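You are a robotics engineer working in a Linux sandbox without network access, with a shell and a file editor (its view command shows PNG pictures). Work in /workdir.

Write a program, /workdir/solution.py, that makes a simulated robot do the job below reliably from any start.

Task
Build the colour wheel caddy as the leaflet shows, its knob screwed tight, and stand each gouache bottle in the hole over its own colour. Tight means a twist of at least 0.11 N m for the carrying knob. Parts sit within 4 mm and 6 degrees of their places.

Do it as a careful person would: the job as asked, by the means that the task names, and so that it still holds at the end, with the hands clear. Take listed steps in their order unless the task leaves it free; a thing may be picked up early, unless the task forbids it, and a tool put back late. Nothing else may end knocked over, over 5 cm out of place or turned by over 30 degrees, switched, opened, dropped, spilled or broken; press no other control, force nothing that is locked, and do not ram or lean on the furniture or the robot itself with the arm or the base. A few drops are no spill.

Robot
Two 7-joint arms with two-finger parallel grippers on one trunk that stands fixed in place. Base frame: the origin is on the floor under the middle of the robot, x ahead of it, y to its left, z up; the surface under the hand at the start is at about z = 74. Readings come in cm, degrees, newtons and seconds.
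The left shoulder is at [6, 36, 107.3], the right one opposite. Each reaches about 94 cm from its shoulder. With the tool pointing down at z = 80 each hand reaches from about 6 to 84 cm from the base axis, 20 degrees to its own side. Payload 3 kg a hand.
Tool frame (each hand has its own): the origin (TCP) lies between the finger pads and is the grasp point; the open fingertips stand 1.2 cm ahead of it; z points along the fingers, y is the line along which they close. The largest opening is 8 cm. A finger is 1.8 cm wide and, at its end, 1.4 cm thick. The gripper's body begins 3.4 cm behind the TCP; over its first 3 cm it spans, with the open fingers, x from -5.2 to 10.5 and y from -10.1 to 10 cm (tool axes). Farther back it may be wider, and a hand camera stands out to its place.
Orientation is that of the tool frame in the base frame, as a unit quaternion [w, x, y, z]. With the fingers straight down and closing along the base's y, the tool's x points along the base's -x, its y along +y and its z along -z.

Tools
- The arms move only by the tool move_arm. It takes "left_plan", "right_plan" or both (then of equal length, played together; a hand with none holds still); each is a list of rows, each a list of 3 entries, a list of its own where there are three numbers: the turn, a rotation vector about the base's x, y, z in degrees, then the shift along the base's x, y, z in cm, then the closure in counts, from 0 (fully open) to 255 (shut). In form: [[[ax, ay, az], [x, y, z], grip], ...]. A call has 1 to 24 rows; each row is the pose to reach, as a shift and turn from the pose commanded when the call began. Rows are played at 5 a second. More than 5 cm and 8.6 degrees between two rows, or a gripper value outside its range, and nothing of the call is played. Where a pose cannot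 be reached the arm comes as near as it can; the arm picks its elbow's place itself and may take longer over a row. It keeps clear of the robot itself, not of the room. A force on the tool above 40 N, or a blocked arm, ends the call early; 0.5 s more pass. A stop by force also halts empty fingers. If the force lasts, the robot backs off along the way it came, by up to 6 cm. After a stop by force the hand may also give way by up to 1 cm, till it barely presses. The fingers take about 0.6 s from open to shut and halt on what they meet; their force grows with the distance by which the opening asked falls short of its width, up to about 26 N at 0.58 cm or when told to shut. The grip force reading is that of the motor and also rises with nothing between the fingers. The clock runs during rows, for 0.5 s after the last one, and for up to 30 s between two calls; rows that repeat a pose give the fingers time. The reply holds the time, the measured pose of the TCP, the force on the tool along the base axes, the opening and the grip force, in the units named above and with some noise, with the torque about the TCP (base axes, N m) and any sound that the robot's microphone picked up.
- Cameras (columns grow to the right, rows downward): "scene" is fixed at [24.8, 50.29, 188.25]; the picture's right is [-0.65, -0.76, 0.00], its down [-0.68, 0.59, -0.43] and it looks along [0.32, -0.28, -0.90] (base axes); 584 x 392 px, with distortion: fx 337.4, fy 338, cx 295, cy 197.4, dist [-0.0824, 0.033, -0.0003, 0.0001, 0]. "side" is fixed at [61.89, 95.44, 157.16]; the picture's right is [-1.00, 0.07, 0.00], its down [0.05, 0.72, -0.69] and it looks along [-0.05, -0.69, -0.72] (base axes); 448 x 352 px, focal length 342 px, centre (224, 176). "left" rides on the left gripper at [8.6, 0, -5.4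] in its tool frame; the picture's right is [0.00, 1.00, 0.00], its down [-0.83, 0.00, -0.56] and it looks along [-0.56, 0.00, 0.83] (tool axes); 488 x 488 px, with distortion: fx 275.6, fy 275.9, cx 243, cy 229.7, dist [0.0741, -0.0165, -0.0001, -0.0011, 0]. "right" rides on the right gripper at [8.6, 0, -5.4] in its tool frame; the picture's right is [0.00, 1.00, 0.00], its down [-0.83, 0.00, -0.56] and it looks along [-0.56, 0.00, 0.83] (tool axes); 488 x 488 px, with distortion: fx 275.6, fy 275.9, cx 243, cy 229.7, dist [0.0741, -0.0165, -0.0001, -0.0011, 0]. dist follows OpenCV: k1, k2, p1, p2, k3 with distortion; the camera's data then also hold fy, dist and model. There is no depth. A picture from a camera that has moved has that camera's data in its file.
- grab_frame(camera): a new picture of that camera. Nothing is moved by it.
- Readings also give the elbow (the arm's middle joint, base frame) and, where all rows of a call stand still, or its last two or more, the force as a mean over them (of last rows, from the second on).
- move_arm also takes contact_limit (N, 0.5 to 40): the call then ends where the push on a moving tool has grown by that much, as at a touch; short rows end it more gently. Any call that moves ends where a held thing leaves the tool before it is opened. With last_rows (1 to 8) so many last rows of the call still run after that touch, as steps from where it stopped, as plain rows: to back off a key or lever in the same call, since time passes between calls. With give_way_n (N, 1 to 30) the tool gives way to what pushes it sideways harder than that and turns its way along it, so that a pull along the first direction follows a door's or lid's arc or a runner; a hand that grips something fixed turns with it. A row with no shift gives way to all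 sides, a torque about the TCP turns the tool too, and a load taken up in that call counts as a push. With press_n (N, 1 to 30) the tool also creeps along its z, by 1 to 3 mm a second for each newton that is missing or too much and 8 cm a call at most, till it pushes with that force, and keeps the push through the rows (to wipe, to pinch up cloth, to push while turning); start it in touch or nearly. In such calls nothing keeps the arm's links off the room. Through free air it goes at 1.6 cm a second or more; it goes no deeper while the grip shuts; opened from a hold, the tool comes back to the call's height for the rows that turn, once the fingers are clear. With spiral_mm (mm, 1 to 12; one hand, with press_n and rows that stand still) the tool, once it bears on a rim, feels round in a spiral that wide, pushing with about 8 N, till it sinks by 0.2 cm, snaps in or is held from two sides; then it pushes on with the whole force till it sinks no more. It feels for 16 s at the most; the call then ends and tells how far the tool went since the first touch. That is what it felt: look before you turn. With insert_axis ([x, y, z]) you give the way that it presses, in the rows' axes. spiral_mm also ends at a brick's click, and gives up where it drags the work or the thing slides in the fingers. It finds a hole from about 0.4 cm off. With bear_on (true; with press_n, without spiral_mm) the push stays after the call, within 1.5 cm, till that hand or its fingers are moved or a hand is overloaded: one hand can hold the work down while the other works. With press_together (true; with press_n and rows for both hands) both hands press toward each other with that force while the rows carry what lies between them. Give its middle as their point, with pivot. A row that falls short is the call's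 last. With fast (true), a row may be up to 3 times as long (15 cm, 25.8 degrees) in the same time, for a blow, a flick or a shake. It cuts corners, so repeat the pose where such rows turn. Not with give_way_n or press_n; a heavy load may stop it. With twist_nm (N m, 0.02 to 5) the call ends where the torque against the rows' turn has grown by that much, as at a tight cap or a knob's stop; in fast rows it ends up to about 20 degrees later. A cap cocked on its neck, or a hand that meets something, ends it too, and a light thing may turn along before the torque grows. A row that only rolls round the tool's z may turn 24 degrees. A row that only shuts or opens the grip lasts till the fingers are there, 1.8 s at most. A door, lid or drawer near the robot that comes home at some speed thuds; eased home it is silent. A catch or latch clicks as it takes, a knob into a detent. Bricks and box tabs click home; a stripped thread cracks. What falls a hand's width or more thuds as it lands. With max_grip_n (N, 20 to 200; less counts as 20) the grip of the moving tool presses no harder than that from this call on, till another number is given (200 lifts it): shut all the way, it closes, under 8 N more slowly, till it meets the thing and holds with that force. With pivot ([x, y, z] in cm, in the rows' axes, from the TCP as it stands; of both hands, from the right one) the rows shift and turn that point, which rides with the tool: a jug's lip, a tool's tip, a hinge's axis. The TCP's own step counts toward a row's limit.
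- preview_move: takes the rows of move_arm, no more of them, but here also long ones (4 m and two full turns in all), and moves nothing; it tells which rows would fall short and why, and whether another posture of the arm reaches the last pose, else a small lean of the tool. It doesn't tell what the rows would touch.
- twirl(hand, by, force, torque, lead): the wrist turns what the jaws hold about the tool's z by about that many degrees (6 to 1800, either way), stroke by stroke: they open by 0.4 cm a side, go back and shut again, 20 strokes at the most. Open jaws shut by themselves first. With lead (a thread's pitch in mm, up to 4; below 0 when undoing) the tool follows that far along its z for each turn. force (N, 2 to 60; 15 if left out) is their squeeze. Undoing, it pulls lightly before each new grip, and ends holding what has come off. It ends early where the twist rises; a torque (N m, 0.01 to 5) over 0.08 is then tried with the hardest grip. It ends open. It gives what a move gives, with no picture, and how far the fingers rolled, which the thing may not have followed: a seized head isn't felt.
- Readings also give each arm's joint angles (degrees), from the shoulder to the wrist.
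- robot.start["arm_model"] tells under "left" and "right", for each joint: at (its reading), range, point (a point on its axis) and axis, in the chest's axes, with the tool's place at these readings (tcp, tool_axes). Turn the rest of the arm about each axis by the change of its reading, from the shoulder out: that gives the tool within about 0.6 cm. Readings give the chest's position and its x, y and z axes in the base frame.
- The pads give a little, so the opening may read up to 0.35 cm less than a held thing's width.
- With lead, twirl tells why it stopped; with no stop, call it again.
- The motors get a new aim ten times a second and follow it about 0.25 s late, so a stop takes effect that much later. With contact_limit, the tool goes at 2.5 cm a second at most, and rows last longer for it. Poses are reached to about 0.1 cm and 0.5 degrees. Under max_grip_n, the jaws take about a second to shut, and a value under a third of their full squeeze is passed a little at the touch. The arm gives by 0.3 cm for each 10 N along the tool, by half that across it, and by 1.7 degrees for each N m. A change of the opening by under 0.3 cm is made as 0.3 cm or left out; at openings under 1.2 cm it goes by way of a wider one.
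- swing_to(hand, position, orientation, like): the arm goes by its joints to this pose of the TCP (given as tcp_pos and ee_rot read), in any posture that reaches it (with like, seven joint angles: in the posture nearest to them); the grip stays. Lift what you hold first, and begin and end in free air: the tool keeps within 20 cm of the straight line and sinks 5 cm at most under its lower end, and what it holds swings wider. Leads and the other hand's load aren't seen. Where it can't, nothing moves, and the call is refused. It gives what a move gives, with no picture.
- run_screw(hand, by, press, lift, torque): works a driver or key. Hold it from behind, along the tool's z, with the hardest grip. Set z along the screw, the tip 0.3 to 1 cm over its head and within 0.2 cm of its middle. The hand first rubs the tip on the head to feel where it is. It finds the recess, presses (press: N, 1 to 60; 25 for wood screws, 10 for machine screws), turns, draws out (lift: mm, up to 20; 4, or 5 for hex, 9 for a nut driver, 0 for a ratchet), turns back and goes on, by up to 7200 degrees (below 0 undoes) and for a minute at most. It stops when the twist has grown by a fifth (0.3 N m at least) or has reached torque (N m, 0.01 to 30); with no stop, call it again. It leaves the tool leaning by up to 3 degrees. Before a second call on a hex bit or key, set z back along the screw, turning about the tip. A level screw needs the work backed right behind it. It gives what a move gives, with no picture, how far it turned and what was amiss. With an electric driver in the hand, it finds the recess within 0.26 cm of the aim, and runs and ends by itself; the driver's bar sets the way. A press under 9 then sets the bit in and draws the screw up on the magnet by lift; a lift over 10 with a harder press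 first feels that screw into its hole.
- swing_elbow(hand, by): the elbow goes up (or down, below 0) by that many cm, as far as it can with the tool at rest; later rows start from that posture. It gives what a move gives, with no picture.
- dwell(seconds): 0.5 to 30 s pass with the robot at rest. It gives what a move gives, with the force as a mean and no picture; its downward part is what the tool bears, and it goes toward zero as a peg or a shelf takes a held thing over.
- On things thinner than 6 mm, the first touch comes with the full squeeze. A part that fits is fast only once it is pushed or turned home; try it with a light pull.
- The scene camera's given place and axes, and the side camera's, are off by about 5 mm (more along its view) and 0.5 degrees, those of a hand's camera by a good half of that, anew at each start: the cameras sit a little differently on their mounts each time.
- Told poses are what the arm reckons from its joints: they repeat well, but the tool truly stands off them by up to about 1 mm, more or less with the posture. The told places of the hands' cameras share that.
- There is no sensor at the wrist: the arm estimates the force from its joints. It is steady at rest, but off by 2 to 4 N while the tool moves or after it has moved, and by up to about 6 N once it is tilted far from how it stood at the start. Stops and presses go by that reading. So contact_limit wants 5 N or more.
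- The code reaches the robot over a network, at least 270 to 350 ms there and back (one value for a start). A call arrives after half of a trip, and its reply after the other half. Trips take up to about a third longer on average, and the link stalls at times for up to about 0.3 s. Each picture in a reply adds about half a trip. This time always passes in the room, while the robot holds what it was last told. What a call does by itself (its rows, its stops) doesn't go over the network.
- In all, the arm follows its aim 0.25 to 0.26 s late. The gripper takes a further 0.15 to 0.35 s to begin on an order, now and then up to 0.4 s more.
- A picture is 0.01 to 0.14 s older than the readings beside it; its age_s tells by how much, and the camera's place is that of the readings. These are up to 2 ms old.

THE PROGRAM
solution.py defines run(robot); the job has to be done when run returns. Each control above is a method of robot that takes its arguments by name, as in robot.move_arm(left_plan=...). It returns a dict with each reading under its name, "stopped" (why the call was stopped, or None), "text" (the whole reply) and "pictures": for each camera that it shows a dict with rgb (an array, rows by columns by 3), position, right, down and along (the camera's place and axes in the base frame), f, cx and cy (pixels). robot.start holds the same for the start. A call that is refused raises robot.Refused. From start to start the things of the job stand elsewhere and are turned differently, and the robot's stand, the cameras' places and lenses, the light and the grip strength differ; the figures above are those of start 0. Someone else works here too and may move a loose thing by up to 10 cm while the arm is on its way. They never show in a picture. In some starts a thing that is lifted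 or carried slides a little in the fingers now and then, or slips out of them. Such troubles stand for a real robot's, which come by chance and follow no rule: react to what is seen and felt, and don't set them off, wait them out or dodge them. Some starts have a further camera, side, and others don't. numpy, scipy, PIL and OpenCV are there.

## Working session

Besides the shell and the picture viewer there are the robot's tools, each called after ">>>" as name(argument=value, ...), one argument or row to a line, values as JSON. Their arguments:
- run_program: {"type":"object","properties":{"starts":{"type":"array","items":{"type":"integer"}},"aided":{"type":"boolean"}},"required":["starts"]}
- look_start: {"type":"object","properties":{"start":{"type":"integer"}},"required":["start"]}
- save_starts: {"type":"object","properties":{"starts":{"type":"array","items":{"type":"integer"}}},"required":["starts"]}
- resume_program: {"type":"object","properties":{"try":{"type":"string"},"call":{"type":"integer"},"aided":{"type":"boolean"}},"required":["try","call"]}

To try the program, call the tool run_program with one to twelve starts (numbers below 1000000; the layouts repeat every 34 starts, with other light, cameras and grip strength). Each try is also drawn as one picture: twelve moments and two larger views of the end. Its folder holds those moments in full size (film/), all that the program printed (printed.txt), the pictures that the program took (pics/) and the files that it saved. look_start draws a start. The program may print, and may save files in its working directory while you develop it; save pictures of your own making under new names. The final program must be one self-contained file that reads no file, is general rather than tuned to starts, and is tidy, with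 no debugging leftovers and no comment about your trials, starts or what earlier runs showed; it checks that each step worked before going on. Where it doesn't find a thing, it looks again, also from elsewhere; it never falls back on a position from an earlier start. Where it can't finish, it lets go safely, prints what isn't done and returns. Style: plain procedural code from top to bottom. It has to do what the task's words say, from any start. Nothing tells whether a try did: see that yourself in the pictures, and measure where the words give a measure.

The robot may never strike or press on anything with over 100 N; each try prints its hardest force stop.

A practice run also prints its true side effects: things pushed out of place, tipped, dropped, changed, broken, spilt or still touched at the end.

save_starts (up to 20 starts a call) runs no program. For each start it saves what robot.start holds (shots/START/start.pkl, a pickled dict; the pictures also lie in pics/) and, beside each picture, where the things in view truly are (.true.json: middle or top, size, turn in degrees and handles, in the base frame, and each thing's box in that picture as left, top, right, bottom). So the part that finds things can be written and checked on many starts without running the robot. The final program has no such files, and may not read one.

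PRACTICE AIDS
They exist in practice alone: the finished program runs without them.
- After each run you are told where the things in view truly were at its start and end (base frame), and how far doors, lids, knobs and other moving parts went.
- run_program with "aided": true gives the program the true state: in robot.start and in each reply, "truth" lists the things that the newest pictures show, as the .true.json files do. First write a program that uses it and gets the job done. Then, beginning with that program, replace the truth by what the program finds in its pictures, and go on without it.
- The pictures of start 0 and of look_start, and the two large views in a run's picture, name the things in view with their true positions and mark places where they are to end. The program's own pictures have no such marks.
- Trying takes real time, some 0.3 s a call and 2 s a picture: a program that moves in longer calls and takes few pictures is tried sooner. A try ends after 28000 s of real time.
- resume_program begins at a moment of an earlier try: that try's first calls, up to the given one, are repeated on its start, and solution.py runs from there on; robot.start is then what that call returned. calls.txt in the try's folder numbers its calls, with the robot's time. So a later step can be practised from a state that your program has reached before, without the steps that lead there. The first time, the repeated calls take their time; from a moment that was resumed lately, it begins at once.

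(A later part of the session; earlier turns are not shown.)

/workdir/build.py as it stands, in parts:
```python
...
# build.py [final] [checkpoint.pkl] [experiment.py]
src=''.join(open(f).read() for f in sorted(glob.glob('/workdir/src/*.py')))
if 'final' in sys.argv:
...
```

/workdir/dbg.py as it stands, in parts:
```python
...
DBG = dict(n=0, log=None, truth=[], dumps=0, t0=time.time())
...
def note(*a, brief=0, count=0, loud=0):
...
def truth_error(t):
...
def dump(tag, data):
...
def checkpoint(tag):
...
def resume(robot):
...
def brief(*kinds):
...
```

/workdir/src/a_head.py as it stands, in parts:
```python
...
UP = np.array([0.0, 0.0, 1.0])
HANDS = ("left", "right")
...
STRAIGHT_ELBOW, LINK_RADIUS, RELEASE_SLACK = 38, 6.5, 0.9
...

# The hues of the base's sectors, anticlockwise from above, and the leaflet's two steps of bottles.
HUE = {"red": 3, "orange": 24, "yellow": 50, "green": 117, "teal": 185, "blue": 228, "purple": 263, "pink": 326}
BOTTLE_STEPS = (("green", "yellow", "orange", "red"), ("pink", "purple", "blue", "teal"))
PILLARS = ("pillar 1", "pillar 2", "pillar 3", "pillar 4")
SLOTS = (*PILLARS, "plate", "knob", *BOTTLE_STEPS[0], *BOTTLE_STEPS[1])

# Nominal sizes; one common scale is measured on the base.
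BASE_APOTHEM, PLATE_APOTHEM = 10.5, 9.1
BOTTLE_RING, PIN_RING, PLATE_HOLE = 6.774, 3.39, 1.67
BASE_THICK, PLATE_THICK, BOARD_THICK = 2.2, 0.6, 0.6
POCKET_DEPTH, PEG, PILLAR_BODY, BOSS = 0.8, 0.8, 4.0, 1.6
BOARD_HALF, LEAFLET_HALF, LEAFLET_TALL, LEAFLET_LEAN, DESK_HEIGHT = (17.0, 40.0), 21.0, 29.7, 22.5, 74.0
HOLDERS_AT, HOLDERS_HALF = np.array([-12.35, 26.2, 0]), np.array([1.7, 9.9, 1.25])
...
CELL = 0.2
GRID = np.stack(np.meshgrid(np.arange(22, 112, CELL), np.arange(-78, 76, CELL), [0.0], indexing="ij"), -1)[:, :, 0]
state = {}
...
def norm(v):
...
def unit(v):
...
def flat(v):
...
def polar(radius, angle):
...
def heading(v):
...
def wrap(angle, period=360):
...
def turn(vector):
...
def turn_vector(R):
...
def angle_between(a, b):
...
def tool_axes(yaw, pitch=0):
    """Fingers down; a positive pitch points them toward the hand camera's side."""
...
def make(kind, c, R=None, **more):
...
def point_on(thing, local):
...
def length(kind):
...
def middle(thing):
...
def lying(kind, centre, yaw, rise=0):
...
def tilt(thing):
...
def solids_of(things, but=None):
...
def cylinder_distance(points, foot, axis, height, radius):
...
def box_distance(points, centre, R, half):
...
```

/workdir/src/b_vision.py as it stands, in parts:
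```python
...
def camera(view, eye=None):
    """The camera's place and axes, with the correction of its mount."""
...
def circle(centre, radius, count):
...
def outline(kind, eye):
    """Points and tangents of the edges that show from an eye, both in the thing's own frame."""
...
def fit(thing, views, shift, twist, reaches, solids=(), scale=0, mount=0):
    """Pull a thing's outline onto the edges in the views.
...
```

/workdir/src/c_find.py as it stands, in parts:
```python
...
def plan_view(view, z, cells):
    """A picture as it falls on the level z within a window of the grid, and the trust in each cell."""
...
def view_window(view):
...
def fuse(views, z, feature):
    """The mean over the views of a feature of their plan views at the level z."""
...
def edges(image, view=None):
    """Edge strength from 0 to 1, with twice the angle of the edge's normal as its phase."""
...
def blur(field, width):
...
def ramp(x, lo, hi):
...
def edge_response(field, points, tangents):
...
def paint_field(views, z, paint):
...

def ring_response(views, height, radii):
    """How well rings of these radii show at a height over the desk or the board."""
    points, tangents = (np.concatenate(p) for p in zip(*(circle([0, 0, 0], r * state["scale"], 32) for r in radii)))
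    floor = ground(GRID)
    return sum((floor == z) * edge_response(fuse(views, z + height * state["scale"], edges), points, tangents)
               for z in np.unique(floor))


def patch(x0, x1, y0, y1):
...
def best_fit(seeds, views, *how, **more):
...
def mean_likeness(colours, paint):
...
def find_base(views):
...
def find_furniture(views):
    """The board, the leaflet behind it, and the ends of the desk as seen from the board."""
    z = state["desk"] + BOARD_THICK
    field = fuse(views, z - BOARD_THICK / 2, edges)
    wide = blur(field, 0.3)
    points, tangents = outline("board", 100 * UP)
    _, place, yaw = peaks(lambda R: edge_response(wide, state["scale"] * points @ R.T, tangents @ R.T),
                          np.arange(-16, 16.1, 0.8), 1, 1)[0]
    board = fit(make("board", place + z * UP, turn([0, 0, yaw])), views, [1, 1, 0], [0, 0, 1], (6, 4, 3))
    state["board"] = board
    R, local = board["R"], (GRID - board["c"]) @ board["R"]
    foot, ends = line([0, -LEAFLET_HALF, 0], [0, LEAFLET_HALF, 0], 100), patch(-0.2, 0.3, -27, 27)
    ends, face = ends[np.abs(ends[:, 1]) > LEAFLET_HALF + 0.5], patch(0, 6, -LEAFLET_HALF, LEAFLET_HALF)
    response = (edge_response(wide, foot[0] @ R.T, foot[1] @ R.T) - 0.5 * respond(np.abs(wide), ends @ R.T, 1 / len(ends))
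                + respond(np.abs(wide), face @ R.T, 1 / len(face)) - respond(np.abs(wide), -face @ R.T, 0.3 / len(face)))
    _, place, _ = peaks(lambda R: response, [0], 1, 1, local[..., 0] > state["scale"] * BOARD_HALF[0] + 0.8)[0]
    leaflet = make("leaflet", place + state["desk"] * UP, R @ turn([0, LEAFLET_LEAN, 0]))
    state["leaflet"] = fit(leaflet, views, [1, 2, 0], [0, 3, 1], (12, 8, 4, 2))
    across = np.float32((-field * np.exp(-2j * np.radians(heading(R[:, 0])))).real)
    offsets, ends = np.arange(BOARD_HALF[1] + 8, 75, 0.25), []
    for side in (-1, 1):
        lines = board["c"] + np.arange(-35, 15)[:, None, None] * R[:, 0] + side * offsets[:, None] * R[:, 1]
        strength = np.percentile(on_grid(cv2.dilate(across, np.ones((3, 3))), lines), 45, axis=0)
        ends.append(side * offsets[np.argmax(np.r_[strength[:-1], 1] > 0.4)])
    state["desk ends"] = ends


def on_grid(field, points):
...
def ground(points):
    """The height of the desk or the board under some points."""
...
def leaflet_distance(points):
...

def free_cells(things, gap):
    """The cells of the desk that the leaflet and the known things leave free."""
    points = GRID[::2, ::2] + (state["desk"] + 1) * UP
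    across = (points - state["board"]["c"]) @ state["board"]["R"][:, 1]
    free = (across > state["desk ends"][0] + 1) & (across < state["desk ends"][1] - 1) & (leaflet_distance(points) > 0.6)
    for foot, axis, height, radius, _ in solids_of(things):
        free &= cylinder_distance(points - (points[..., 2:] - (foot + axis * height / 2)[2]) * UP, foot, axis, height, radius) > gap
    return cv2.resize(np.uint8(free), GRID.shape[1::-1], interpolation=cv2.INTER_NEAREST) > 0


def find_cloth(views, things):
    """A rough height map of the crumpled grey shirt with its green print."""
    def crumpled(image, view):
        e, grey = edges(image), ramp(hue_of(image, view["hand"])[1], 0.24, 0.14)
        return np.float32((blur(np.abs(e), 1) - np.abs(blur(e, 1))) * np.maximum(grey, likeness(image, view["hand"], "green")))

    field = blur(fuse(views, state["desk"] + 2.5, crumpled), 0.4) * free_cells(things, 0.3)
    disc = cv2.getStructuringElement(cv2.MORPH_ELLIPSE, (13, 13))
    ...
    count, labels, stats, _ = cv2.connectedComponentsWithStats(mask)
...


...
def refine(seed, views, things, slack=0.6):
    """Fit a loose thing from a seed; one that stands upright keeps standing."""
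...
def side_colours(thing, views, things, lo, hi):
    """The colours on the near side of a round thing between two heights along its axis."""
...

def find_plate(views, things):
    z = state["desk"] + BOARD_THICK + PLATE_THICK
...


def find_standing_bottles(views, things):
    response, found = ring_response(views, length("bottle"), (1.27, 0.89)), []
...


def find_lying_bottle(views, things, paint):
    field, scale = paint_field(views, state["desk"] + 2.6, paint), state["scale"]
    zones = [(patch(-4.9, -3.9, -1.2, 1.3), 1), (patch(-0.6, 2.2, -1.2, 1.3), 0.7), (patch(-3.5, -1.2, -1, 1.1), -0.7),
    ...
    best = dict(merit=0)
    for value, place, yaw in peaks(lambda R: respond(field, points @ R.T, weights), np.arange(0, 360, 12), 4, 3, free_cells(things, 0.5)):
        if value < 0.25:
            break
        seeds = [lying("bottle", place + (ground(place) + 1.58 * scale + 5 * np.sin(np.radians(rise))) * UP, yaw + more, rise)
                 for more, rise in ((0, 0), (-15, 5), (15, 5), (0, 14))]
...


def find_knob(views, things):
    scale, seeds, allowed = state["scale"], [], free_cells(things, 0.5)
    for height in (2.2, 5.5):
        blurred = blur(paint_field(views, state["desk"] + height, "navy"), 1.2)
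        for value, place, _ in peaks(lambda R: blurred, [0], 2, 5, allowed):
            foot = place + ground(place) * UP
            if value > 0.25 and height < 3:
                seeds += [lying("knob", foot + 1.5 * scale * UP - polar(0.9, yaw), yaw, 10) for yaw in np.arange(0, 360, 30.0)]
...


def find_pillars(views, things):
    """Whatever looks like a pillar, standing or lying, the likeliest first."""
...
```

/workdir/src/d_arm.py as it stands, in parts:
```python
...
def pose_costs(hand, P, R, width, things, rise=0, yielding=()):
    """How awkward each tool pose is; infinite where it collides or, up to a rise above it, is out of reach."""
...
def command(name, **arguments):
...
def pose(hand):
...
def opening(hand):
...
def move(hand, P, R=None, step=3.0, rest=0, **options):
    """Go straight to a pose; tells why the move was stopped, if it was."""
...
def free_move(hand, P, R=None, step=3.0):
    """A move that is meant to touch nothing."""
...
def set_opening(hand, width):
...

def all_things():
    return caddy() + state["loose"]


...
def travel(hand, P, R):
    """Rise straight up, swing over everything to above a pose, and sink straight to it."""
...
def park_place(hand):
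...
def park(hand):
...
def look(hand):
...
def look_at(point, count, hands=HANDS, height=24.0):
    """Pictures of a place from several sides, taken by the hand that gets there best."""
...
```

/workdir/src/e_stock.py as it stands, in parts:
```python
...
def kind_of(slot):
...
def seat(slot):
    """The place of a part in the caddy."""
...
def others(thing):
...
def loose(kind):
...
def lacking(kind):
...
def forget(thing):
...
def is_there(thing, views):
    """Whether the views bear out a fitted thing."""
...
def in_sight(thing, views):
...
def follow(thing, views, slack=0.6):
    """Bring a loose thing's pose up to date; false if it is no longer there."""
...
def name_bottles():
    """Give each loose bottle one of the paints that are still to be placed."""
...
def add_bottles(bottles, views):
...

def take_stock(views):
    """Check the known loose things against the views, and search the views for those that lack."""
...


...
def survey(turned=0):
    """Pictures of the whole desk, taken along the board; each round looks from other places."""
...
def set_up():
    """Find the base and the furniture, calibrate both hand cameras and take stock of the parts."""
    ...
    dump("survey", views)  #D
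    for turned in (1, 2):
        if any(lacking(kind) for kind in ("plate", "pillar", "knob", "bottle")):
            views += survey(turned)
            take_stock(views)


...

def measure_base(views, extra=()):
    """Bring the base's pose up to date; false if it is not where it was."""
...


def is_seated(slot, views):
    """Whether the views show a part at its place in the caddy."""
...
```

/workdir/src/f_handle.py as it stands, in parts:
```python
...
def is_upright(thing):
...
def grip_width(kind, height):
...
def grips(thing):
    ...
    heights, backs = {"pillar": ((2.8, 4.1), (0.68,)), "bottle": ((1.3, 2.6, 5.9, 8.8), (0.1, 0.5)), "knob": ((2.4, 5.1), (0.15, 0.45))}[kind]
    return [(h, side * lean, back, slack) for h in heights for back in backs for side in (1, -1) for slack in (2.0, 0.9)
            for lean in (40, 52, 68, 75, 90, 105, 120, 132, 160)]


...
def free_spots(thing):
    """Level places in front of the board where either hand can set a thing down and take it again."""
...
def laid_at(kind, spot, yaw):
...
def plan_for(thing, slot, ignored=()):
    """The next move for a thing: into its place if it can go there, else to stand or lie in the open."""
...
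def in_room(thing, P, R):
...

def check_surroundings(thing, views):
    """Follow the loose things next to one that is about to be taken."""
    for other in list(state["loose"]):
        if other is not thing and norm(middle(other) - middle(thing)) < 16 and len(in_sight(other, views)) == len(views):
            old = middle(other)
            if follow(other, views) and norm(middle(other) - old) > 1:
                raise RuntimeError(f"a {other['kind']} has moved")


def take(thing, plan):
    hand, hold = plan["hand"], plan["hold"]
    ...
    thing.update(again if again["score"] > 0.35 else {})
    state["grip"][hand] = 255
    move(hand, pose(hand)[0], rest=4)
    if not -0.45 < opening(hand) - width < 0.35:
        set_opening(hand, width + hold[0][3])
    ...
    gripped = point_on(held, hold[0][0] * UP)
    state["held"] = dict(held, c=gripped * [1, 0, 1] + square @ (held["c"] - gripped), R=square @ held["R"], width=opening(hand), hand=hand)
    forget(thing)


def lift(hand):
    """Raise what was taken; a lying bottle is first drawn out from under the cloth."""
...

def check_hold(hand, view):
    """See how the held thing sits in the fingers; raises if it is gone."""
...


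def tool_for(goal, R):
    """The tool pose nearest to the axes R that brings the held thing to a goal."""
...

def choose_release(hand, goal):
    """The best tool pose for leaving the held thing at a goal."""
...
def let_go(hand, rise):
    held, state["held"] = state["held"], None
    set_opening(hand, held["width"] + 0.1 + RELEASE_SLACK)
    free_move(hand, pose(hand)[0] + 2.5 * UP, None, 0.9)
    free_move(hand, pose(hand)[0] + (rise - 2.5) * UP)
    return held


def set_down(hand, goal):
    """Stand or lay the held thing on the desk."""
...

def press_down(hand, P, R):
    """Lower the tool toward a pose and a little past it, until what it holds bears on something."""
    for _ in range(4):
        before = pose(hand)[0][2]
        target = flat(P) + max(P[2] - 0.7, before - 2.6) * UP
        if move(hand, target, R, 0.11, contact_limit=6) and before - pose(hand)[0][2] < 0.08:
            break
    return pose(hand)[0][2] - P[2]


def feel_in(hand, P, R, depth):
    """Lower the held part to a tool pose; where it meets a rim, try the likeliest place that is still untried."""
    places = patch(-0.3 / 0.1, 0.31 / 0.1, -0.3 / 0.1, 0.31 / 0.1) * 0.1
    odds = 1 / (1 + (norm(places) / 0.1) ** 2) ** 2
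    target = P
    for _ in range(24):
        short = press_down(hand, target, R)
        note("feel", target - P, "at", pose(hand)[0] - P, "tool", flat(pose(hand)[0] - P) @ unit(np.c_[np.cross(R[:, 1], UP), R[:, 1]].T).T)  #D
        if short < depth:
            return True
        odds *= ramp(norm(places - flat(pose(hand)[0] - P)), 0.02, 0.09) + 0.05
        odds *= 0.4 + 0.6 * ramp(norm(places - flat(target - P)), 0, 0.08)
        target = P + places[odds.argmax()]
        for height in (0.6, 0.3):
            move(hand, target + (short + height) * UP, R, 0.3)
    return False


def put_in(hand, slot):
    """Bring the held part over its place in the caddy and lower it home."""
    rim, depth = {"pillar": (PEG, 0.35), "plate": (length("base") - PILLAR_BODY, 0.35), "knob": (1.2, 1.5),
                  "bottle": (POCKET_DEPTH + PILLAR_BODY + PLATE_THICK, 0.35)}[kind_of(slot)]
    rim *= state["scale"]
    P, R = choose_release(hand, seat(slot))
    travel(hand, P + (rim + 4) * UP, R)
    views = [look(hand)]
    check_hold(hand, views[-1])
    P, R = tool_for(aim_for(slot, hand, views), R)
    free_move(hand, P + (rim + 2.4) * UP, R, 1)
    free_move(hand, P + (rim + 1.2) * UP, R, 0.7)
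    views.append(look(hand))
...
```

```bash
cd /workdir && cat > ed.py <<'E'
A,B,C,D,E_,F,G=['/workdir/src/'+x for x in 'a_head.py b_vision.py c_find.py d_arm.py e_stock.py f_handle.py g_run.py'.split()]
def sub(f,a,b,n=1):
    s=open(f).read(); assert s.count(a)>=1,(f,a); open(f,'w').write(s.replace(a,b) if n==0 else s.replace(a,b,n))
import re
def span(s,name):
    a=s.index('\ndef %s('%name)+1; m=re.search(r'\n\n\n(?=def |# ---)',s[a:]); return a,(a+m.start()+1 if m else len(s.rstrip('\n'))+1)
def fn(f,name,new):
    s=open(f).read(); a,b=span(s,name); new=new.strip('\n')+'\n'
    open(f,'w').write(s[:a]+new+s[b:] if new.strip() else s[:a]+s[b+2:])
def show(f,name):
    s=open(f).read(); a,b=span(s,name); print(s[a:b])
E
python3 - <<'E'
from ed import *
# ---- searching on a given floor (the desk, or the top of the caddy)
fn(C,'ring_response','''
def ring_response(views, floor, height, radii):
    """How well rings of these radii show at a height over the floor."""
    points, tangents = (np.concatenate(p) for p in zip(*(circle([0, 0, 0], r * state["scale"], 32) for r in radii)))
    return sum((floor == z) * edge_response(fuse(views, z + height * state["scale"], edges), points, tangents)
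               for z in np.unique(floor[np.isfinite(floor)]))
''')
fn(C,'peaks','''
def peaks(response, yaws, count, apart, floor=0.0):
    """The best places of a response over some yaws, as (value, place on the floor, yaw)."""
    best, best_yaw = np.full(GRID.shape[:2], -9.0), np.zeros(GRID.shape[:2])
    for yaw in yaws:
        value = response(turn([0, 0, yaw]))
        best_yaw[value > best] = yaw
        best = np.maximum(best, value)
    floor = np.broadcast_to(floor, best.shape)
    best, found = np.where(np.isfinite(floor), best, -9.0), []
    while len(found) < count and best.max() > -9:
        i, j = np.unravel_index(best.argmax(), best.shape)
        found.append((best[i, j], GRID[i, j] + floor[i, j] * UP, best_yaw[i, j]))
        cv2.circle(best, (int(j), int(i)), int(apart / CELL), -9.0, -1)
    return found
''')
sub(C,'''peaks(lambda R: response, [0], 1, 1, local[..., 0] > state["scale"] * BOARD_HALF[0] + 0.8)[0]
    leaflet = make("leaflet", place + state["desk"] * UP, R''','''peaks(lambda R: response, [0], 1, 1, np.where(behind, state["desk"], np.inf))[0]
    leaflet = make("leaflet", place, R''')
sub(C,'''    R, local = board["R"], (GRID - board["c"]) @ board["R"]
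''','''    R, behind = board["R"], (GRID - board["c"]) @ board["R"][:, 0] > state["scale"] * BOARD_HALF[0] + 0.8
''')
fn(C,'free_cells','''
def desk_floor():
    """The height of the desk or the board in each cell; a floor is infinite where nothing can lie."""
    across = (GRID - state["board"]["c"]) @ state["board"]["R"][:, 1]
    inside = (across > state["desk ends"][0] + 1) & (across < state["desk ends"][1] - 1)
    return np.where(inside & (leaflet_distance(GRID + (state["desk"] + 1) * UP) > 0.6), ground(GRID), np.inf)


def free_floor(floor, things, gap):
    """What the known things leave free of a floor."""
    points, free = GRID[::2, ::2], np.ones(GRID[::2, ::2].shape[:2], np.uint8)
    for foot, axis, height, radius, _ in solids_of(things):
        level = (foot + axis * height / 2)[2]
        if level > floor.min():
            free &= cylinder_distance(points + level * UP, foot, axis, height, radius) > gap
    return np.where(cv2.resize(free, GRID.shape[1::-1], interpolation=cv2.INTER_NEAREST), floor, np.inf)
''')
sub(C,'* free_cells(things, 0.3)','* np.isfinite(free_floor(desk_floor(), things, 0.3))')
fn(C,'find_plate','''
def find_plate(views, things, floor):
    field = fuse(views, floor.min() + BOARD_THICK + PLATE_THICK, edges)
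    points, tangents = outline("plate", 100 * UP)
    spots = peaks(lambda R: edge_response(field, state["scale"] * points @ R.T, tangents @ R.T),
                  np.arange(0, 90, 3), 3, 5, free_floor(floor, things, 5))
    seeds = [make("plate", place + PLATE_THICK * UP, turn([0, 0, yaw + more])) for _, place, yaw in spots for more in (0, 45)]
    plates = sorted((refine(seed, views, things) for seed in seeds), key=lambda t: -t["score"])
    return [plate for plate in plates[:1] if plate["score"] > 0.55]
''')
fn(C,'find_standing_bottles','''
def find_standing_bottles(views, things, floor):
    response, found = ring_response(views, floor, length("bottle"), (1.27, 0.89)), []
    for value, place, _ in peaks(lambda R: response, [0], 14, 2.5, free_floor(floor, things, 1)):
        bottle = refine(make("bottle", place), views, things + found, 0.4)
        cap = mean_likeness(side_colours(bottle, views, things + found, 8.3, 9.5), "white")
        if value > 0.25 and bottle["score"] > 0.5 and cap > 0.5 and abs(bottle["c"][2] - place[2]) < 0.9:
            found.append(bottle)
    return found
''')
sub(C,'''def find_lying_bottle(views, things, paint):
    field, scale = paint_field(views, state["desk"] + 2.6, paint), state["scale"]''','''def find_lying_bottle(views, things, floor, paint):
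    field, scale = paint_field(views, floor.min() + 2.6, paint), state["scale"]''')
sub(C,'np.arange(0, 360, 12), 4, 3, free_cells(things, 0.5))','np.arange(0, 360, 12), 4, 3, free_floor(floor, things, 0.5))')
sub(C,'place + (ground(place) + 1.58 * scale + 5','place + (1.58 * scale + 5')
sub(C,'''def find_knob(views, things):
    scale, seeds, allowed = state["scale"], [], free_cells(things, 0.5)''','''def find_knob(views, things, floor):
    scale, seeds, free = state["scale"], [], free_floor(floor, things, 0.5)''')
sub(C,'''state["desk"] + height, "navy"), 1.2)
        for value, place, _ in peaks(lambda R: blurred, [0], 2, 5, allowed):
            foot = place + ground(place) * UP
''','''floor.min() + height, "navy"), 1.2)
        for value, foot, _ in peaks(lambda R: blurred, [0], 2, 5, free):
''')
fn(C,'find_pillars','''
def find_pillars(views, things, floor):
    """Whatever looks like a pillar, standing or lying, the likeliest first."""
    scale, level, free = state["scale"], floor.min(), free_floor(floor, things, 0.7)
    sides, trust = np.zeros((2,) + GRID.shape[:2], np.float32), np.full(GRID.shape[:2], 0.1)
    for view in views:
        cells = view_window(view)
        points = GRID[cells] + (level + 3) * UP
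        across = np.cross(UP, unit(flat(points - camera(view)[0])))
        slices = [plan_view(view, level + z, cells) for z in (1.9, 2.7, 3.5, 4.3)]
        weight = np.min([w for _, w in slices], axis=0)
        strength = np.zeros(GRID.shape[:2], np.float32)
        strength[cells] = (np.mean([edges(image) for image, _ in slices], axis=0) * np.exp(-2j * np.radians(heading(across)))).real
        for k, side in enumerate((-1, 1)):
            sides[k][cells] += weight * on_grid(strength, points + side * 0.75 * scale * across)
        trust[cells] += weight
    wood = [blur(paint_field(views, level + z, "wood"), 0.4) for z in (4.9, 1.2)]
    cues = [sides.mean(0) / trust, ring_response(views, floor, 4.8, [0.75]), ring_response(views, floor, 5.6, [0.33])]
    standing = np.cbrt(np.prod(np.maximum(cues, 0), axis=0)) * wood[0]
    seeds = [make("pillar", place) for _, place, _ in peaks(lambda R: standing, [0], 18, 0.8, free)]
    field = fuse(views, level + 1.1, edges)
    shape = lying("pillar", np.zeros(3), 0)
    points, tangents = outline("pillar", 100 * UP @ shape["R"])
    points, tangents = point_on(shape, points), tangents @ shape["R"].T
    board = state["board"]
    holders = box_distance((GRID + board["c"][2] * UP - board["c"]) @ board["R"], scale * HOLDERS_AT, np.eye(3), scale * HOLDERS_HALF)
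    spots = peaks(lambda R: edge_response(field, points @ R.T, tangents @ R.T) * wood[1], np.arange(0, 180, 10), 20, 1,
                  np.where(holders > 0.5, free, np.inf))
    seeds += [lying("pillar", place + 0.75 * scale * UP, yaw) for _, place, yaw in spots]
    found = []
    for pillar in sorted((refine(seed, views, things, 0.4) for seed in seeds), key=lambda t: -t["score"]):
        if pillar["seen"] > 60 and all(norm(middle(pillar) - middle(other)) > 2.5 for other in found):
            found.append(pillar)
    return found
''')
# ---- stock
s=open(E_).read(); a,b=span(s,'take_stock')
fn(E_,'take_stock','''
def caddy_floor():
    """The top of what is built, as a floor that a dropped part may lie on."""
    top = seat("plate") if "plate" in state["built"] else state["base"]
    return np.where(norm(flat(GRID - top["c"])) < BASE_APOTHEM, top["c"][2], np.inf)


def find_lacking(views, floor):
    if lacking("plate"):
        state["loose"] += find_plate(views, all_things(), floor)
    if lacking("bottle"):
        add_bottles(find_standing_bottles(views, all_things(), floor), views)
    for paint in HUE:
        known = [b["paint"] for b in loose("bottle")] + state["built"]
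        alike = ("red", "orange") if paint in ("red", "orange") else (paint,)
        if any(p not in known for p in alike):
            add_bottles(find_lying_bottle(views, all_things(), floor, paint), views)
    if lacking("knob"):
        state["loose"] += find_knob(views, all_things(), floor)
    if lacking("pillar"):
        found = [p for p in find_pillars(views, all_things(), floor) if all(norm(middle(p) - place) > 1 for place in state["no pillar"])]
        note("pillar scores", [(middle(p)[:2].round(), round(tilt(p)), round(p["score"], 2)) for p in found[:7]])  #D
        state["loose"] += [p for p in found[:lacking("pillar")] if is_there(p, views)]


def take_stock(views, dropped=False):
    """Check the known loose things against the views, and search the views for those that lack."""
    for thing in list(state["loose"]):
        if len(in_sight(thing, views)) > 1 and not follow(thing, views):
            forget(thing)
    for floor in ([caddy_floor()] * dropped + [desk_floor()]) * bool(views):
        find_lacking(views, floor)
    for thing in state["loose"]:  #D
        note("stock", thing["kind"], thing.get("paint"), "%.0f" % thing.get("hue", 0), middle(thing), "tilt %.0f score %.2f" % (tilt(thing), thing["score"]), truth_error(thing))  #D
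''')
fn(E_,'search','''
def search(kind):
    """Look all over the desk, from new places each time, for a thing that has gone missing."""
    state["surveys"] += 1
    take_stock(survey(state["surveys"]), dropped=True)
    return not lacking(kind)
''')
fn(E_,'measure_base','''
def measure_caddy(views, carried=()):
    """Bring the poses of the base and of the plate on it up to date; false if they are not where they were."""
    base, reaches = state["base"], (12, 8, 5, 3, 2, 2)
    if "plate" in state["built"]:
        plate = seat("plate")
        found = fit(plate, views, [0.5, 0.5, 0.15], [0, 0, 4], reaches, solids_of(others(plate) + list(carried)))
        note("plate", found["c"] - plate["c"], "%.2f" % wrap(heading(found["R"][:, 0]) - heading(plate["R"][:, 0])), "score %.2f" % found["score"], found["seen"])  #D
        if found["score"] < 0.55:
            return False
        seed = dict(base, c=base["c"] + found["c"] - plate["c"], R=found["R"])
        base = fit(seed, views, [0.1, 0.1, 0.03], [0, 0, 1], (4, 3, 2), solids_of(all_things()[1:] + list(carried)))
        base, state["plate"] = base if base["score"] > 0.6 else dict(seed, score=1), found
    else:
        base = fit(base, views, [0.5, 0.5, 0.15], [0, 0, 4], reaches, solids_of(all_things()[1:] + list(carried)))
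    note("base", base["c"] - state["base"]["c"], "%.2f" % wrap(heading(base["R"][:, 0]) - heading(state["base"]["R"][:, 0])), "score %.2f" % base["score"], base["seen"], truth_error(base))  #D
    if base["score"] > 0.6:
        state["base"] = base
    return base["score"] > 0.6
''')
fn(E_,'is_seated','''
def check_seat(slot, views):
    """Whether the views show a part at its place; if not, it counts as loose again."""
    part = seat(slot)
    solids = solids_of(others(part))
    seeds = [dict(part, c=part["c"] + rise * UP) for rise in (0, 0.8, 1.6)]
    found = best_fit(seeds, views, [0.2, 0.2, 0.4], [3, 3, 3 * (slot == "plate")], (7, 5, 3, 2, 2), solids)
    off = middle(found) - middle(part)
    note("seated?", slot, off, "tilt %.1f score %.2f" % (tilt(found), found["score"]), found["seen"], truth_error(found))  #D
    if found["seen"] < 30 or found["score"] > 0.4 and norm(off) < 0.36 and tilt(found) < 5:
        return True
    note("NOT SEATED", slot, loud=2)  #D
    dump("unseated", views)  #D
    state["built"].remove(slot)
    if found["score"] > 0.5:
        state["loose"].append(make(part["kind"], found["c"], found["R"], score=found["score"], hue=HUE.get(slot)))
        name_bottles()
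    return False


def check_caddy():
    """Look the caddy over: find it again if it was moved, and check the parts that show."""
    views = look_at(state["base"]["c"] + 3 * UP, 3, height=29)
    if not measure_caddy(views):
        views += look_at(state["base"]["c"], 4, height=36)
        state["base"] = find_base(views) or state["base"]
        if not measure_caddy(views) and "plate" in state["built"]:
            check_seat("plate", views)
        if not measure_caddy(views):
            raise RuntimeError("the caddy was not found again")
    covered = PILLARS if "plate" in state["built"] else ()
    for slot in [s for s in state["built"] if s not in covered]:
        check_seat(slot, views)
    return views
''')
sub(E_,'''    for turned in (1, 2):
        if any(lacking(kind) for kind in ("plate", "pillar", "knob", "bottle")):
            views += survey(turned)
            take_stock(views)''','''    while state["surveys"] < 2 and any(lacking(kind_of(slot)) for slot in SLOTS):
        state["surveys"] += 1
        views += survey(state["surveys"])
        take_stock(views)''')
# ---- handling
fn(F,'check_surroundings','''
def check_surroundings(thing, views):
    """Follow the loose things next to one that is about to be taken."""
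    for other in list(state["loose"]):
        old = middle(other)
        if other is not thing and not other.get("faint") and norm(old - middle(thing)) < 20 and in_sight(other, views):
            if not follow(other, views) or norm(middle(other) - old) > 1:
                other["faint"], state["doubt"] = True, old
                raise RuntimeError(f"a {other['kind']} nearby may have moved")
''')
sub(F,'''R=square @ held["R"], width=opening(hand), hand=hand)''','''R=square @ held["R"], width=opening(hand),
                         hand=hand, home=make(thing["kind"], thing["c"], thing["R"]), score=0)''')
fn(F,'check_hold','''
def is_held(hand):
    return bool(state["held"]) and opening(hand) > 0.4 * state["held"]["width"]


def check_hold(hand):
    """Take a picture and see how the held thing sits in the fingers now."""
    held, view = state["held"], look(hand)
    if not is_held(hand):
        raise RuntimeError(f"the {held['kind']} has slipped out of the fingers")
    own, how = [dict(view, P=np.zeros(3), R=np.eye(3))], ([0.25, 0.15, 0.25], [1, 3, 1], (8, 5, 3, 2, 2))

    def change(found):
        return norm(middle(found) - middle(held)) / 0.15 + angle_between(found["R"][:, 2], held["R"][:, 2]) / 3

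    found = fit(held, own, *how)
    if change(found) > 1 or found["score"] < max(0.85 * held["score"], 0.4):
        slides = [(slide * held["R"][:, 2] + side * np.cross(held["R"][:, 2], [0, 1, 0]), turn([0, swing, 0]))
                  for slide in (0, -0.5, 0.5, -1, 1) for side in (0, -0.5, 0.5) for swing in (0, -8, 8, -18, 18, -30, 30)]
        best = best_fit([dict(held, c=R @ (held["c"] + shift), R=R @ held["R"]) for shift, R in slides], own, *how)
        found = fit(best, own, *how) if best["score"] > 1.1 * found["score"] else found
    note("hold", held["kind"], "SLID" * int(change(found) > 1), middle(found) - middle(held), "turn", turn_vector(found["R"] @ held["R"].T), "score %.2f" % found["score"], "w %.2f" % (opening(hand) - held["width"]), truth_error(in_room(found, view["P"], view["R"])), loud=2 * (change(found) > 1))  #D
    if change(found) > 1:  #D
        dump("hold", (own[0], held, view["P"], view["R"]))  #D
    share = 1 if change(found) > 1 else 0.3
    R = turn(share * turn_vector(found["R"] @ held["R"].T)) @ held["R"]
    state["held"] = dict(found, c=held["c"] + share * (found["c"] - held["c"]), R=R, width=max(held["width"], opening(hand)))
    return view
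''')
s=open(F).read(); a=s.index('def set_down'); 
s=s[:a]+'''def press_down(hand, P, R):
    """Lower the tool toward a pose and a little past it, until what it holds bears on something."""
    for _ in range(5):
        before = pose(hand)[0][2]
        target = flat(P) + max(P[2] - 0.7, before - 2.6) * UP
        move(hand, target, R, 0.11, contact_limit=6)
        if not is_held(hand):
            raise RuntimeError(f"the {state['held']['kind']} has slipped out of the fingers")
        if before - pose(hand)[0][2] < 0.08:
            break
    return pose(hand)[0][2] - P[2]


def set_down(hand, goal):
    """Stand or lay the held thing on the desk."""
    P, R = choose_release(hand, goal)
    travel(hand, P + 5 * UP, R)
    for height in (2, 0.6):
        check_hold(hand)
        P, R = tool_for(goal, R)
        free_move(hand, P + height * UP, R, 0.7 * height)
    press_down(hand, P, R)
    note("touch down", pose(hand)[0] - P)  #D
    thing = in_room(state["held"], *pose(hand))
    thing = dict(thing, R=goal["R"] if is_upright(goal) else thing["R"], moves=thing.get("moves", 0) + 1, covered=False, faint=False)
    state["loose"].append(thing)
    let_go(hand, 7)
    if not follow(thing, [look(hand)], 0.8):
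        raise RuntimeError(f"the {thing['kind']} did not stay as it was set down")


def put_aside(hand):
    """Get the held thing safely onto the desk, in whatever way it can be."""
    held = state["held"]
    spots = free_spots(in_room(held, *pose(hand)))
    on_desk = abs(held["home"]["c"][2] - state["desk"]) < 1.5
    goals = [held["home"]] * bool(is_upright(held["home"]) and on_desk)
    if held["kind"] == "plate":
        goals += [make("plate", spot + PLATE_THICK * UP) for spot in spots]
    else:
        goals += [make(held["kind"], spot) for spot in spots] + [laid_at(held["kind"], spot, yaw) for spot in spots for yaw in (0, 180)]
    for goal in goals:
        if np.isfinite(release_costs(hand, goal)[0].min()):
            return set_down(hand, goal)
    raise RuntimeError(f"there is no place to put the {held['kind']} down")


# ---------------------------------------------------------------- fitting the parts

def aim_for(hand, slot, R):
    """The tool pose that seats the held part, measured anew in one picture."""
    view = check_hold(hand)
    if not measure_caddy([view], [in_room(state["held"], view["P"], view["R"])]):
        raise RuntimeError("the caddy is not where it was")
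    goal = seat(slot)
    if slot in HUE:
        hole = point_on(state["plate"], polar(BOTTLE_RING, 45 * list(HUE).index(slot)))
        goal["c"] = goal["c"] + 0.5 * flat(hole - goal["c"])
    P, R = tool_for(goal, R)
    if not np.isfinite(pose_costs(hand, P[None] + 0.3 * UP, R[None], opening(hand), all_things())[0]):
        raise RuntimeError(f"the {goal['kind']} has shifted too far in the fingers")
    return P, R


def feel_in(hand, P, R, depth):
    """Lower the held part to a tool pose; where it meets a rim, try the likeliest place that is still untried."""
    places = 0.1 * patch(-3, 3.1, -3, 3.1)
    odds = 1 / (1 + (norm(places) / 0.1) ** 2) ** 2
    target = P
    for _ in range(9):
        short = press_down(hand, target, R)
        note("feel", target - P, "at", pose(hand)[0] - P, "tool", flat(pose(hand)[0] - P) @ unit(np.c_[np.cross(R[:, 1], UP), R[:, 1]].T).T, state["reading"][hand + "_wrist_force"])  #D
        if short < depth:
            return True
        odds *= ramp(norm(places - flat(pose(hand)[0] - P)), 0.02, 0.09) + 0.05
        odds *= 0.4 + 0.6 * ramp(norm(places - flat(target - P)), 0, 0.08)
        target = P + places[odds.argmax()]
        for height in (0.6, 0.3):
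            move(hand, target + (short + height) * UP, R, 0.3)
    return False


def roll(hand, angle, step, **options):
    """Turn the tool clockwise on the spot; tells how far it went."""
    count, before = int(np.ceil(abs(angle) / step)), heading(pose(hand)[1][:, 0])
    rows = [[[0, 0, -angle * k / count], [0, 0, 0], state["grip"][hand]] for k in range(1, count + 1)]
    stopped = command("move_arm", **{hand + "_plan": rows}, **options)["stopped"]
    return (before - heading(pose(hand)[1][:, 0]) + 20) % 360 - 20 if stopped else angle


def screw_down(hand):
    """Screw the held knob down stroke by stroke, pressing so that the base cannot turn along."""
    lowest = state["arms"][hand]["range"][6][0]
    height = pose(hand)[0][2] - state["base"]["c"][2]
    seated = (seat("knob")["c"] - state["base"]["c"])[2] + state["held"]["c"][2]
    stroke = min(45 * ((state["reading"][hand + "_joint angles"][6] - lowest - 10) // 45), 270)
    for _ in range(14):
        turned = roll(hand, stroke, 11.25, press_n=10, twist_nm=KNOB_TWIST)
        height = max(height - THREAD_PITCH * turned / 360, seated - 0.1)
        note("stroke", turned, "left %.2f" % (height - seated), state["reading"][hand + "_torque"], brief("knob", "base"))  #D
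        if turned < stroke and roll(hand, 24, 2, press_n=14, twist_nm=KNOB_TWIST) < 16:
            return
        R = turn([0, 0, 45 * round(turned / 45) + 270 - stroke]) @ tool_axes(heading(pose(hand)[1][:, 1]) - 90)
        set_opening(hand, grip_width("knob", 5) + 1.3)
        roll(hand, stroke - 270 - 45 * round(turned / 45) - 1, 22)
        if not measure_caddy([look(hand)], [seat("knob")]):
            raise RuntimeError("the caddy moved while the knob was screwed")
        for rise in (0.3, 0):
            free_move(hand, state["base"]["c"] + (height + rise) * UP, R, 0.3)
        shut(hand)
        if not is_held(hand):
            raise RuntimeError("the knob came off the rod")
        stroke = 270
    raise RuntimeError("the knob does not get tight")


def put_in(hand, slot):
    """Bring the held part over its place in the caddy, lower it home and let go while it bears there."""
    rim, depth = {"pillar": (PEG, 0.3), "plate": (length("base") - PILLAR_BODY, 0.3), "knob": (1.2, 0.85),
                  "bottle": (POCKET_DEPTH + PILLAR_BODY + PLATE_THICK, 0.3)}[kind_of(slot)]
    rim *= state["scale"]
    P, R = choose_release(hand, seat(slot))
    travel(hand, P + (rim + 4) * UP, R)
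    for _ in range(3):
        P, R = aim_for(hand, slot, R)
        for height in (2, 1.2):
            free_move(hand, P + (rim + height) * UP, R, 0.8)
        P, R = aim_for(hand, slot, R)
        for height in (0.75, 0.4):
            free_move(hand, P + (rim + height) * UP, R, 0.4)
        if feel_in(hand, P, R, depth):
            break
        move(hand, flat(pose(hand)[0]) + (P[2] + rim + 3) * UP, R, 0.5)
    else:
        raise RuntimeError(f"the {kind_of(slot)} does not go in")
    if slot == "knob":
        screw_down(hand)
    state["built"].append(slot)
    let_go(hand, 6)
    views = [look(hand)]
    free_move(hand, pose(hand)[0] + 6 * UP)
    views.append(look(hand))
    measure_caddy(views)
    if not check_seat(slot, views):
        raise RuntimeError(f"the {kind_of(slot)} does not sit in its place")
'''
open(F,'w').write(s)
fn(F,'choose_release','''
def release_costs(hand, goal):
    """The costs, places and axes of the tool poses that bring the held thing to a goal."""
    held = state["held"]
    R = np.array([goal["R"] @ turn([0, 0, spin]) @ held["R"].T for spin in range(0, 360, 90 if held["kind"] == "plate" else 5)])
    P = goal["c"] - R @ held["c"]
    cost = pose_costs(hand, P + 0.1 * UP, R, held["width"] + RELEASE_SLACK - 0.1, all_things(), 14 if "slot" in goal else 8)
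    return cost + 6 * np.abs(R[:, 2, 1]), P, R


def choose_release(hand, goal):
    cost, P, R = release_costs(hand, goal)
    if not np.isfinite(cost.min()):
        raise RuntimeError(f"no way to set the {goal['kind']} down as it is held")
    note("release cost %.2f" % cost.min())  #D
    return P[cost.argmin()], R[cost.argmin()]
''')
sub(F,'''    state["grip"][hand] = 255
    move(hand, pose(hand)[0], rest=4)
''','''    shut(hand)
''')
sub(F,'''    held, state["held"] = state["held"], None
    set_opening(hand, held["width"] + 0.1 + RELEASE_SLACK)''','''    width, state["held"] = state["held"]["width"], None
    set_opening(hand, width + 0.1 + RELEASE_SLACK)''')
sub(F,'''(rise - 2.5) * UP)
    return held
''','''(rise - 2.5) * UP)
''')
sub(F,'''    return [(h, side * lean, back, slack) for h in heights for''','''    return [(h, side * lean, back, slack) for h in (heights[:2] if thing.get("covered") else heights) for''')
sub(D,'''def all_things():''','''def shut(hand):
    state["grip"][hand] = 255
    move(hand, pose(hand)[0], rest=4)


def all_things():''')
sub(A,'POCKET_DEPTH, PEG, PILLAR_BODY, BOSS = 0.8, 0.8, 4.0, 1.6','POCKET_DEPTH, PEG, PILLAR_BODY, BOSS, THREAD_PITCH = 0.8, 0.8, 4.0, 1.6, 0.125')
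sub(A,'''SLOTS = (*PILLARS, "plate", "knob", *BOTTLE_STEPS[0], *BOTTLE_STEPS[1])
''','''STEPS = (PILLARS, ("plate",), ("knob",), ("green", "yellow", "orange", "red"), ("pink", "purple", "blue", "teal"))
SLOTS = sum(STEPS, ())
KNOB_TWIST = 0.3
''')
sub(A,'''BOTTLE_STEPS = (("green", "yellow", "orange", "red"), ("pink", "purple", "blue", "teal"))
''','')
sub(A,"and the leaflet's two steps of bottles.","and the leaflet's steps.")
open(G,'w').write('''

# ---------------------------------------------------------------- the job

def inspect(thing):
    """Look closely at a thing that lies or is in doubt; false if it is not there."""
    views = look_at(middle(thing), 3, height=22)
    dump("inspect", (views, thing))  #D
    if views and not (follow(thing, views) and (thing["kind"] != "pillar" or thing["score"] > 0.45)):
        if thing["kind"] == "pillar":
            state["no pillar"].append(middle(thing))
        forget(thing)
        take_stock(views)
        return False
    if thing["kind"] == "bottle":
        thing["covered"] = mean_likeness(side_colours(thing, views, others(thing), 5.5, 7), thing["paint"]) < 0.6
    thing["inspected"] = True
    return True


def blockers(thing, slot):
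    """The fewest loose things that have to go before a thing can be taken."""
    near = sorted((t for t in state["loose"] if t is not thing and t["kind"] != "plate" and norm(middle(t) - middle(thing)) < 25),
                  key=lambda t: -norm(middle(t) - middle(thing)))
    if not plan_for(thing, slot, near):
        return []
    for other in list(near):
        fewer = [t for t in near if t is not other]
        if fewer and plan_for(thing, slot, fewer):
            near = fewer
    return near


def next_move(slots):
    """A thing and a plan that bring one of the slots nearer to being filled."""
    wanted = [(t, slot) for slot in slots[:1 if slots[0] in PILLARS else None] for t in loose(kind_of(slot)) if t.get("paint", slot) == slot]
    wanted.sort(key=lambda pair: (pair[0].get("misses", 0) // 2, not pair[0].get("moves"), not is_upright(pair[0]), pair[0]["score"] < 0.6))
    for thing, slot in wanted:
        if not thing.get("inspected") and (not is_upright(thing) or thing["score"] < 0.6) and not inspect(thing):
            return None, None
        plan = plan_for(thing, slot)
        if plan:
            return thing, plan
    for thing, slot in wanted:
        for other in blockers(thing, slot):
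            for candidate in [other] + blockers(other, None) * (not plan_for(other, None)):
                plan = plan_for(candidate, None)
                if plan:
                    return candidate, plan
    if not lacking(kind_of(slots[0])):
        raise RuntimeError(f"there is no way to bring the {kind_of(slots[0])} to its place")
    search(kind_of(slots[0]))
    return None, None


def carry_out(thing, plan):
    hand, goal = plan["hand"], plan["goal"]
    note("PLAN", thing["kind"], thing.get("paint"), middle(thing), "tilt %.0f" % tilt(thing), hand, plan["hold"], "cost %.1f" % plan["cost"], goal.get("slot"), goal["c"], tilt(goal).round())  #D
    state["doubt"] = middle(thing)
    thing["misses"] = thing.get("misses", 0) + 1
    take(thing, plan)
    state["doubt"], state["held"]["misses"] = None, 0
    lift(hand)
    check_hold(hand)
    if "slot" in goal:
        put_in(hand, goal["slot"])
    else:
        set_down(hand, goal)


def recover():
    """After a mishap: free the hand, then see anew how the caddy and the things around the mishap are."""
    hand = max(HANDS, key=lambda h: norm(pose(h)[0] - park_place(h)))
    place = pose(hand)[0] if state["doubt"] is None else state["doubt"]
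    if is_held(hand):
        put_aside(hand)
    state["held"], state["doubt"] = None, None
    views = look_at(flat(place) + state["desk"] * UP, 4, height=31)
    views += check_caddy()
    take_stock(views, dropped=True)
    dump("recover", views)  #D


def build():
    """Work through the leaflet's steps, going back to any part that turns out not to sit."""
    mishaps, troubled, checked = 0, False, 0
    for _ in range(90):
        checkpoint(state["built"][-1:])  #D
        done = next((k for k, step in enumerate(STEPS) if not set(step) <= set(state["built"])), len(STEPS))
        try:
            if troubled:
                recover()
                troubled = False
            elif done in (1, len(STEPS)) and checked != done:
                check_caddy()
                checked = done
            elif done == len(STEPS):
                return
            else:
                thing, plan = next_move([slot for slot in STEPS[done] if slot not in state["built"]])
                checked = min(checked, done)
                if plan:
                    carry_out(thing, plan)
        except (RuntimeError, state["robot"].Refused) as mishap:
            print("Mishap:", mishap)
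            note("MISHAP", mishap, "at call", DBG["n"], loud=1)  #D
            mishaps, troubled = mishaps + 1, True
        if mishaps > MISHAP_LIMIT or state["surveys"] > 8:
            return


def finish():
    """Let go of anything that is still held, and take both hands clear."""
    for hand in sorted(HANDS, key=lambda h: -norm(pose(h)[0] - park_place(h))):
        try:
            if is_held(hand) and state["held"]["hand"] == hand:
                move(hand, flat(pose(hand)[0]) + state["desk"] * UP, step=0.4, contact_limit=6)
                let_go(hand, 7)
            park(hand)
        except (RuntimeError, state["robot"].Refused) as mishap:
            print("Mishap:", mishap)


def run(robot):
    state.update(robot=robot, reading=robot.start, held=None, base=None, doubt=None, loose=[], built=[], surveys=0,
                 desk=DESK_HEIGHT, scale=0.97, cloth=np.zeros(GRID.shape[:2], np.float32),
                 eye={h: np.zeros(6) for h in HANDS}, calibrated={h: False for h in HANDS}, grip={h: 0 for h in HANDS},
                 white={h: np.array([215.0, 195, 170]) for h in HANDS})
    state["no pillar"] = []
    if resume(robot):  #D
        return build(), finish(), report()  #D
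    state.update(arms=robot.start["arm_model"], chest=np.array(robot.start["chest position"]))
    try:
        set_up()
        build()
    except (RuntimeError, robot.Refused) as mishap:
        print("Mishap:", mishap)
    finish()
    missing = [slot for slot in SLOTS if slot not in state["built"]]
    print("Not in place: " + ", ".join(missing) if missing else "The caddy is built and filled.")
    report()  #D
''')
sub(A,'KNOB_TWIST = 0.3\n','KNOB_TWIST, MISHAP_LIMIT = 0.3, 30\nMISHAP_LIMIT = 5  #D\n')
open('dbg.py','a').write('''

def report():
    print("built", len(state["built"]), "calls", DBG["n"], "real %.0f" % (time.time() - DBG["t0"]))
''')
E
python3 build.py 015_start7/c_0240.pkl
```

```text
1877 lines
```

>>> resume_program(
  try="015_start7",
  call=240,
  aided=true,
)

```text
start 7: the program ran to its end; ended at 2508 s after 866 calls; force stops 0; side effects: none; picture: runs/020_start7/film.png
truly, at the start (base frame, cm): colour wheel base middle [64.3, 10.0, 79.2], turned -85.0 degrees; spacer pillar middle [40.2, 43.8, 76.7], turned -158.0 degrees; spacer pillar middle [58.9, 23.0, 77.3], turned -179.0 degrees; spacer pillar middle [57.3, 46.9, 77.3], turned -55.0 degrees; spacer pillar middle [42.4, 16.0, 76.7], turned 7.0 degrees; guide plate middle [66.7, 36.3, 75.6], turned -85.0 degrees; red gouache bottle middle [66.4, -24.8, 79.4], turned 128.0 degrees; orange gouache bottle middle [81.8, 7.6, 79.4], turned 77.0 degrees; yellow gouache bottle middle [68.8, -17.3, 79.4], turned 72.0 degrees; green gouache bottle middle [93.0, -23.2, 75.5], turned -82.0 degrees; teal gouache bottle middle [63.2, -8.8, 79.4], turned -85.0 degrees; blue gouache bottle middle [80.5, 2.0, 79.4], turned 174.0 degrees; purple gouache bottle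 middle [75.3, -34.2, 76.9], turned -161.0 degrees; pink gouache bottle middle [74.4, -12.7, 79.4], turned 69.0 degrees; carrying knob middle [51.6, -11.0, 75.9], turned -143.0 degrees; painted t-shirt middle [76.8, -43.1, 76.8], its own corners (two of the hem, then the upper outer ends) [[75.6, -35.1, 74.0], [76.7, -42.6, 74.1], [67.5, -48.8, 74.0], [83.9, -36.7, 74.0]], the middle of its top edge [75.4, -51.5, 74.4], 20% lying open
truly, at the end (base frame, cm): colour wheel base middle [64.4, 10.0, 79.2], turned -84.0 degrees; spacer pillar middle [62.3, 7.3, 78.6], turned 83.0 degrees; spacer pillar middle [67.0, 7.9, 78.6], turned 147.0 degrees; spacer pillar middle [61.8, 12.1, 78.6], turned 66.0 degrees; guide plate middle [64.4, 9.9, 81.7], turned -84.0 degrees; red gouache bottle middle [66.4, -24.8, 79.4], turned 128.0 degrees; orange gouache bottle middle [68.5, 15.1, 80.7], turned -71.0 degrees; yellow gouache bottle middle [63.7, 16.5, 80.7], turned 137.0 degrees; green gouache bottle middle [93.0, -23.2, 75.5], turned -82.0 degrees; teal gouache bottle middle [63.2, -8.8, 79.4], turned -85.0 degrees; blue gouache bottle middle [80.5, 2.0, 79.4], turned 174.0 degrees; purple gouache bottle middle [75.3, -34.2, 76.9], turned -161.0 degrees; pink gouache bottle middle [74.4, -12.7, 79.4], turned 69.0 degrees; carrying knob middle [64.4, 10.0, 85.9], turned -177.0 degrees
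 258 t 407.4 r 310 hold knob SLID [-0.02 -0.11  0.04] turn [-0.07  0.59 -0.17] score 0.48 w 0.00 TRUE[carrying e[-0.04  0.14  0.01] tilt 72.3/73]
Mishap: a bottle nearby may have moved
 383 t 668.6 r 648 hold bottle SLID [-0.15  0.01  0.13] turn [0.13 0.35 0.02] score 0.64 w 0.00 TRUE[yellow e[-0.06  0.08 -0.14] tilt 0.3/0]
 409 t 718.4 r 718 hold bottle SLID [-0.21  0.    0.15] turn [-0.02  1.31  0.01] score 0.64 w 0.00 TRUE[orange e[ 0.2  -0.01  0.01] tilt 1.3/0]
Mishap: a bottle nearby may have moved
Mishap: a bottle nearby may have moved
built 8 calls 1106 real 2227
```

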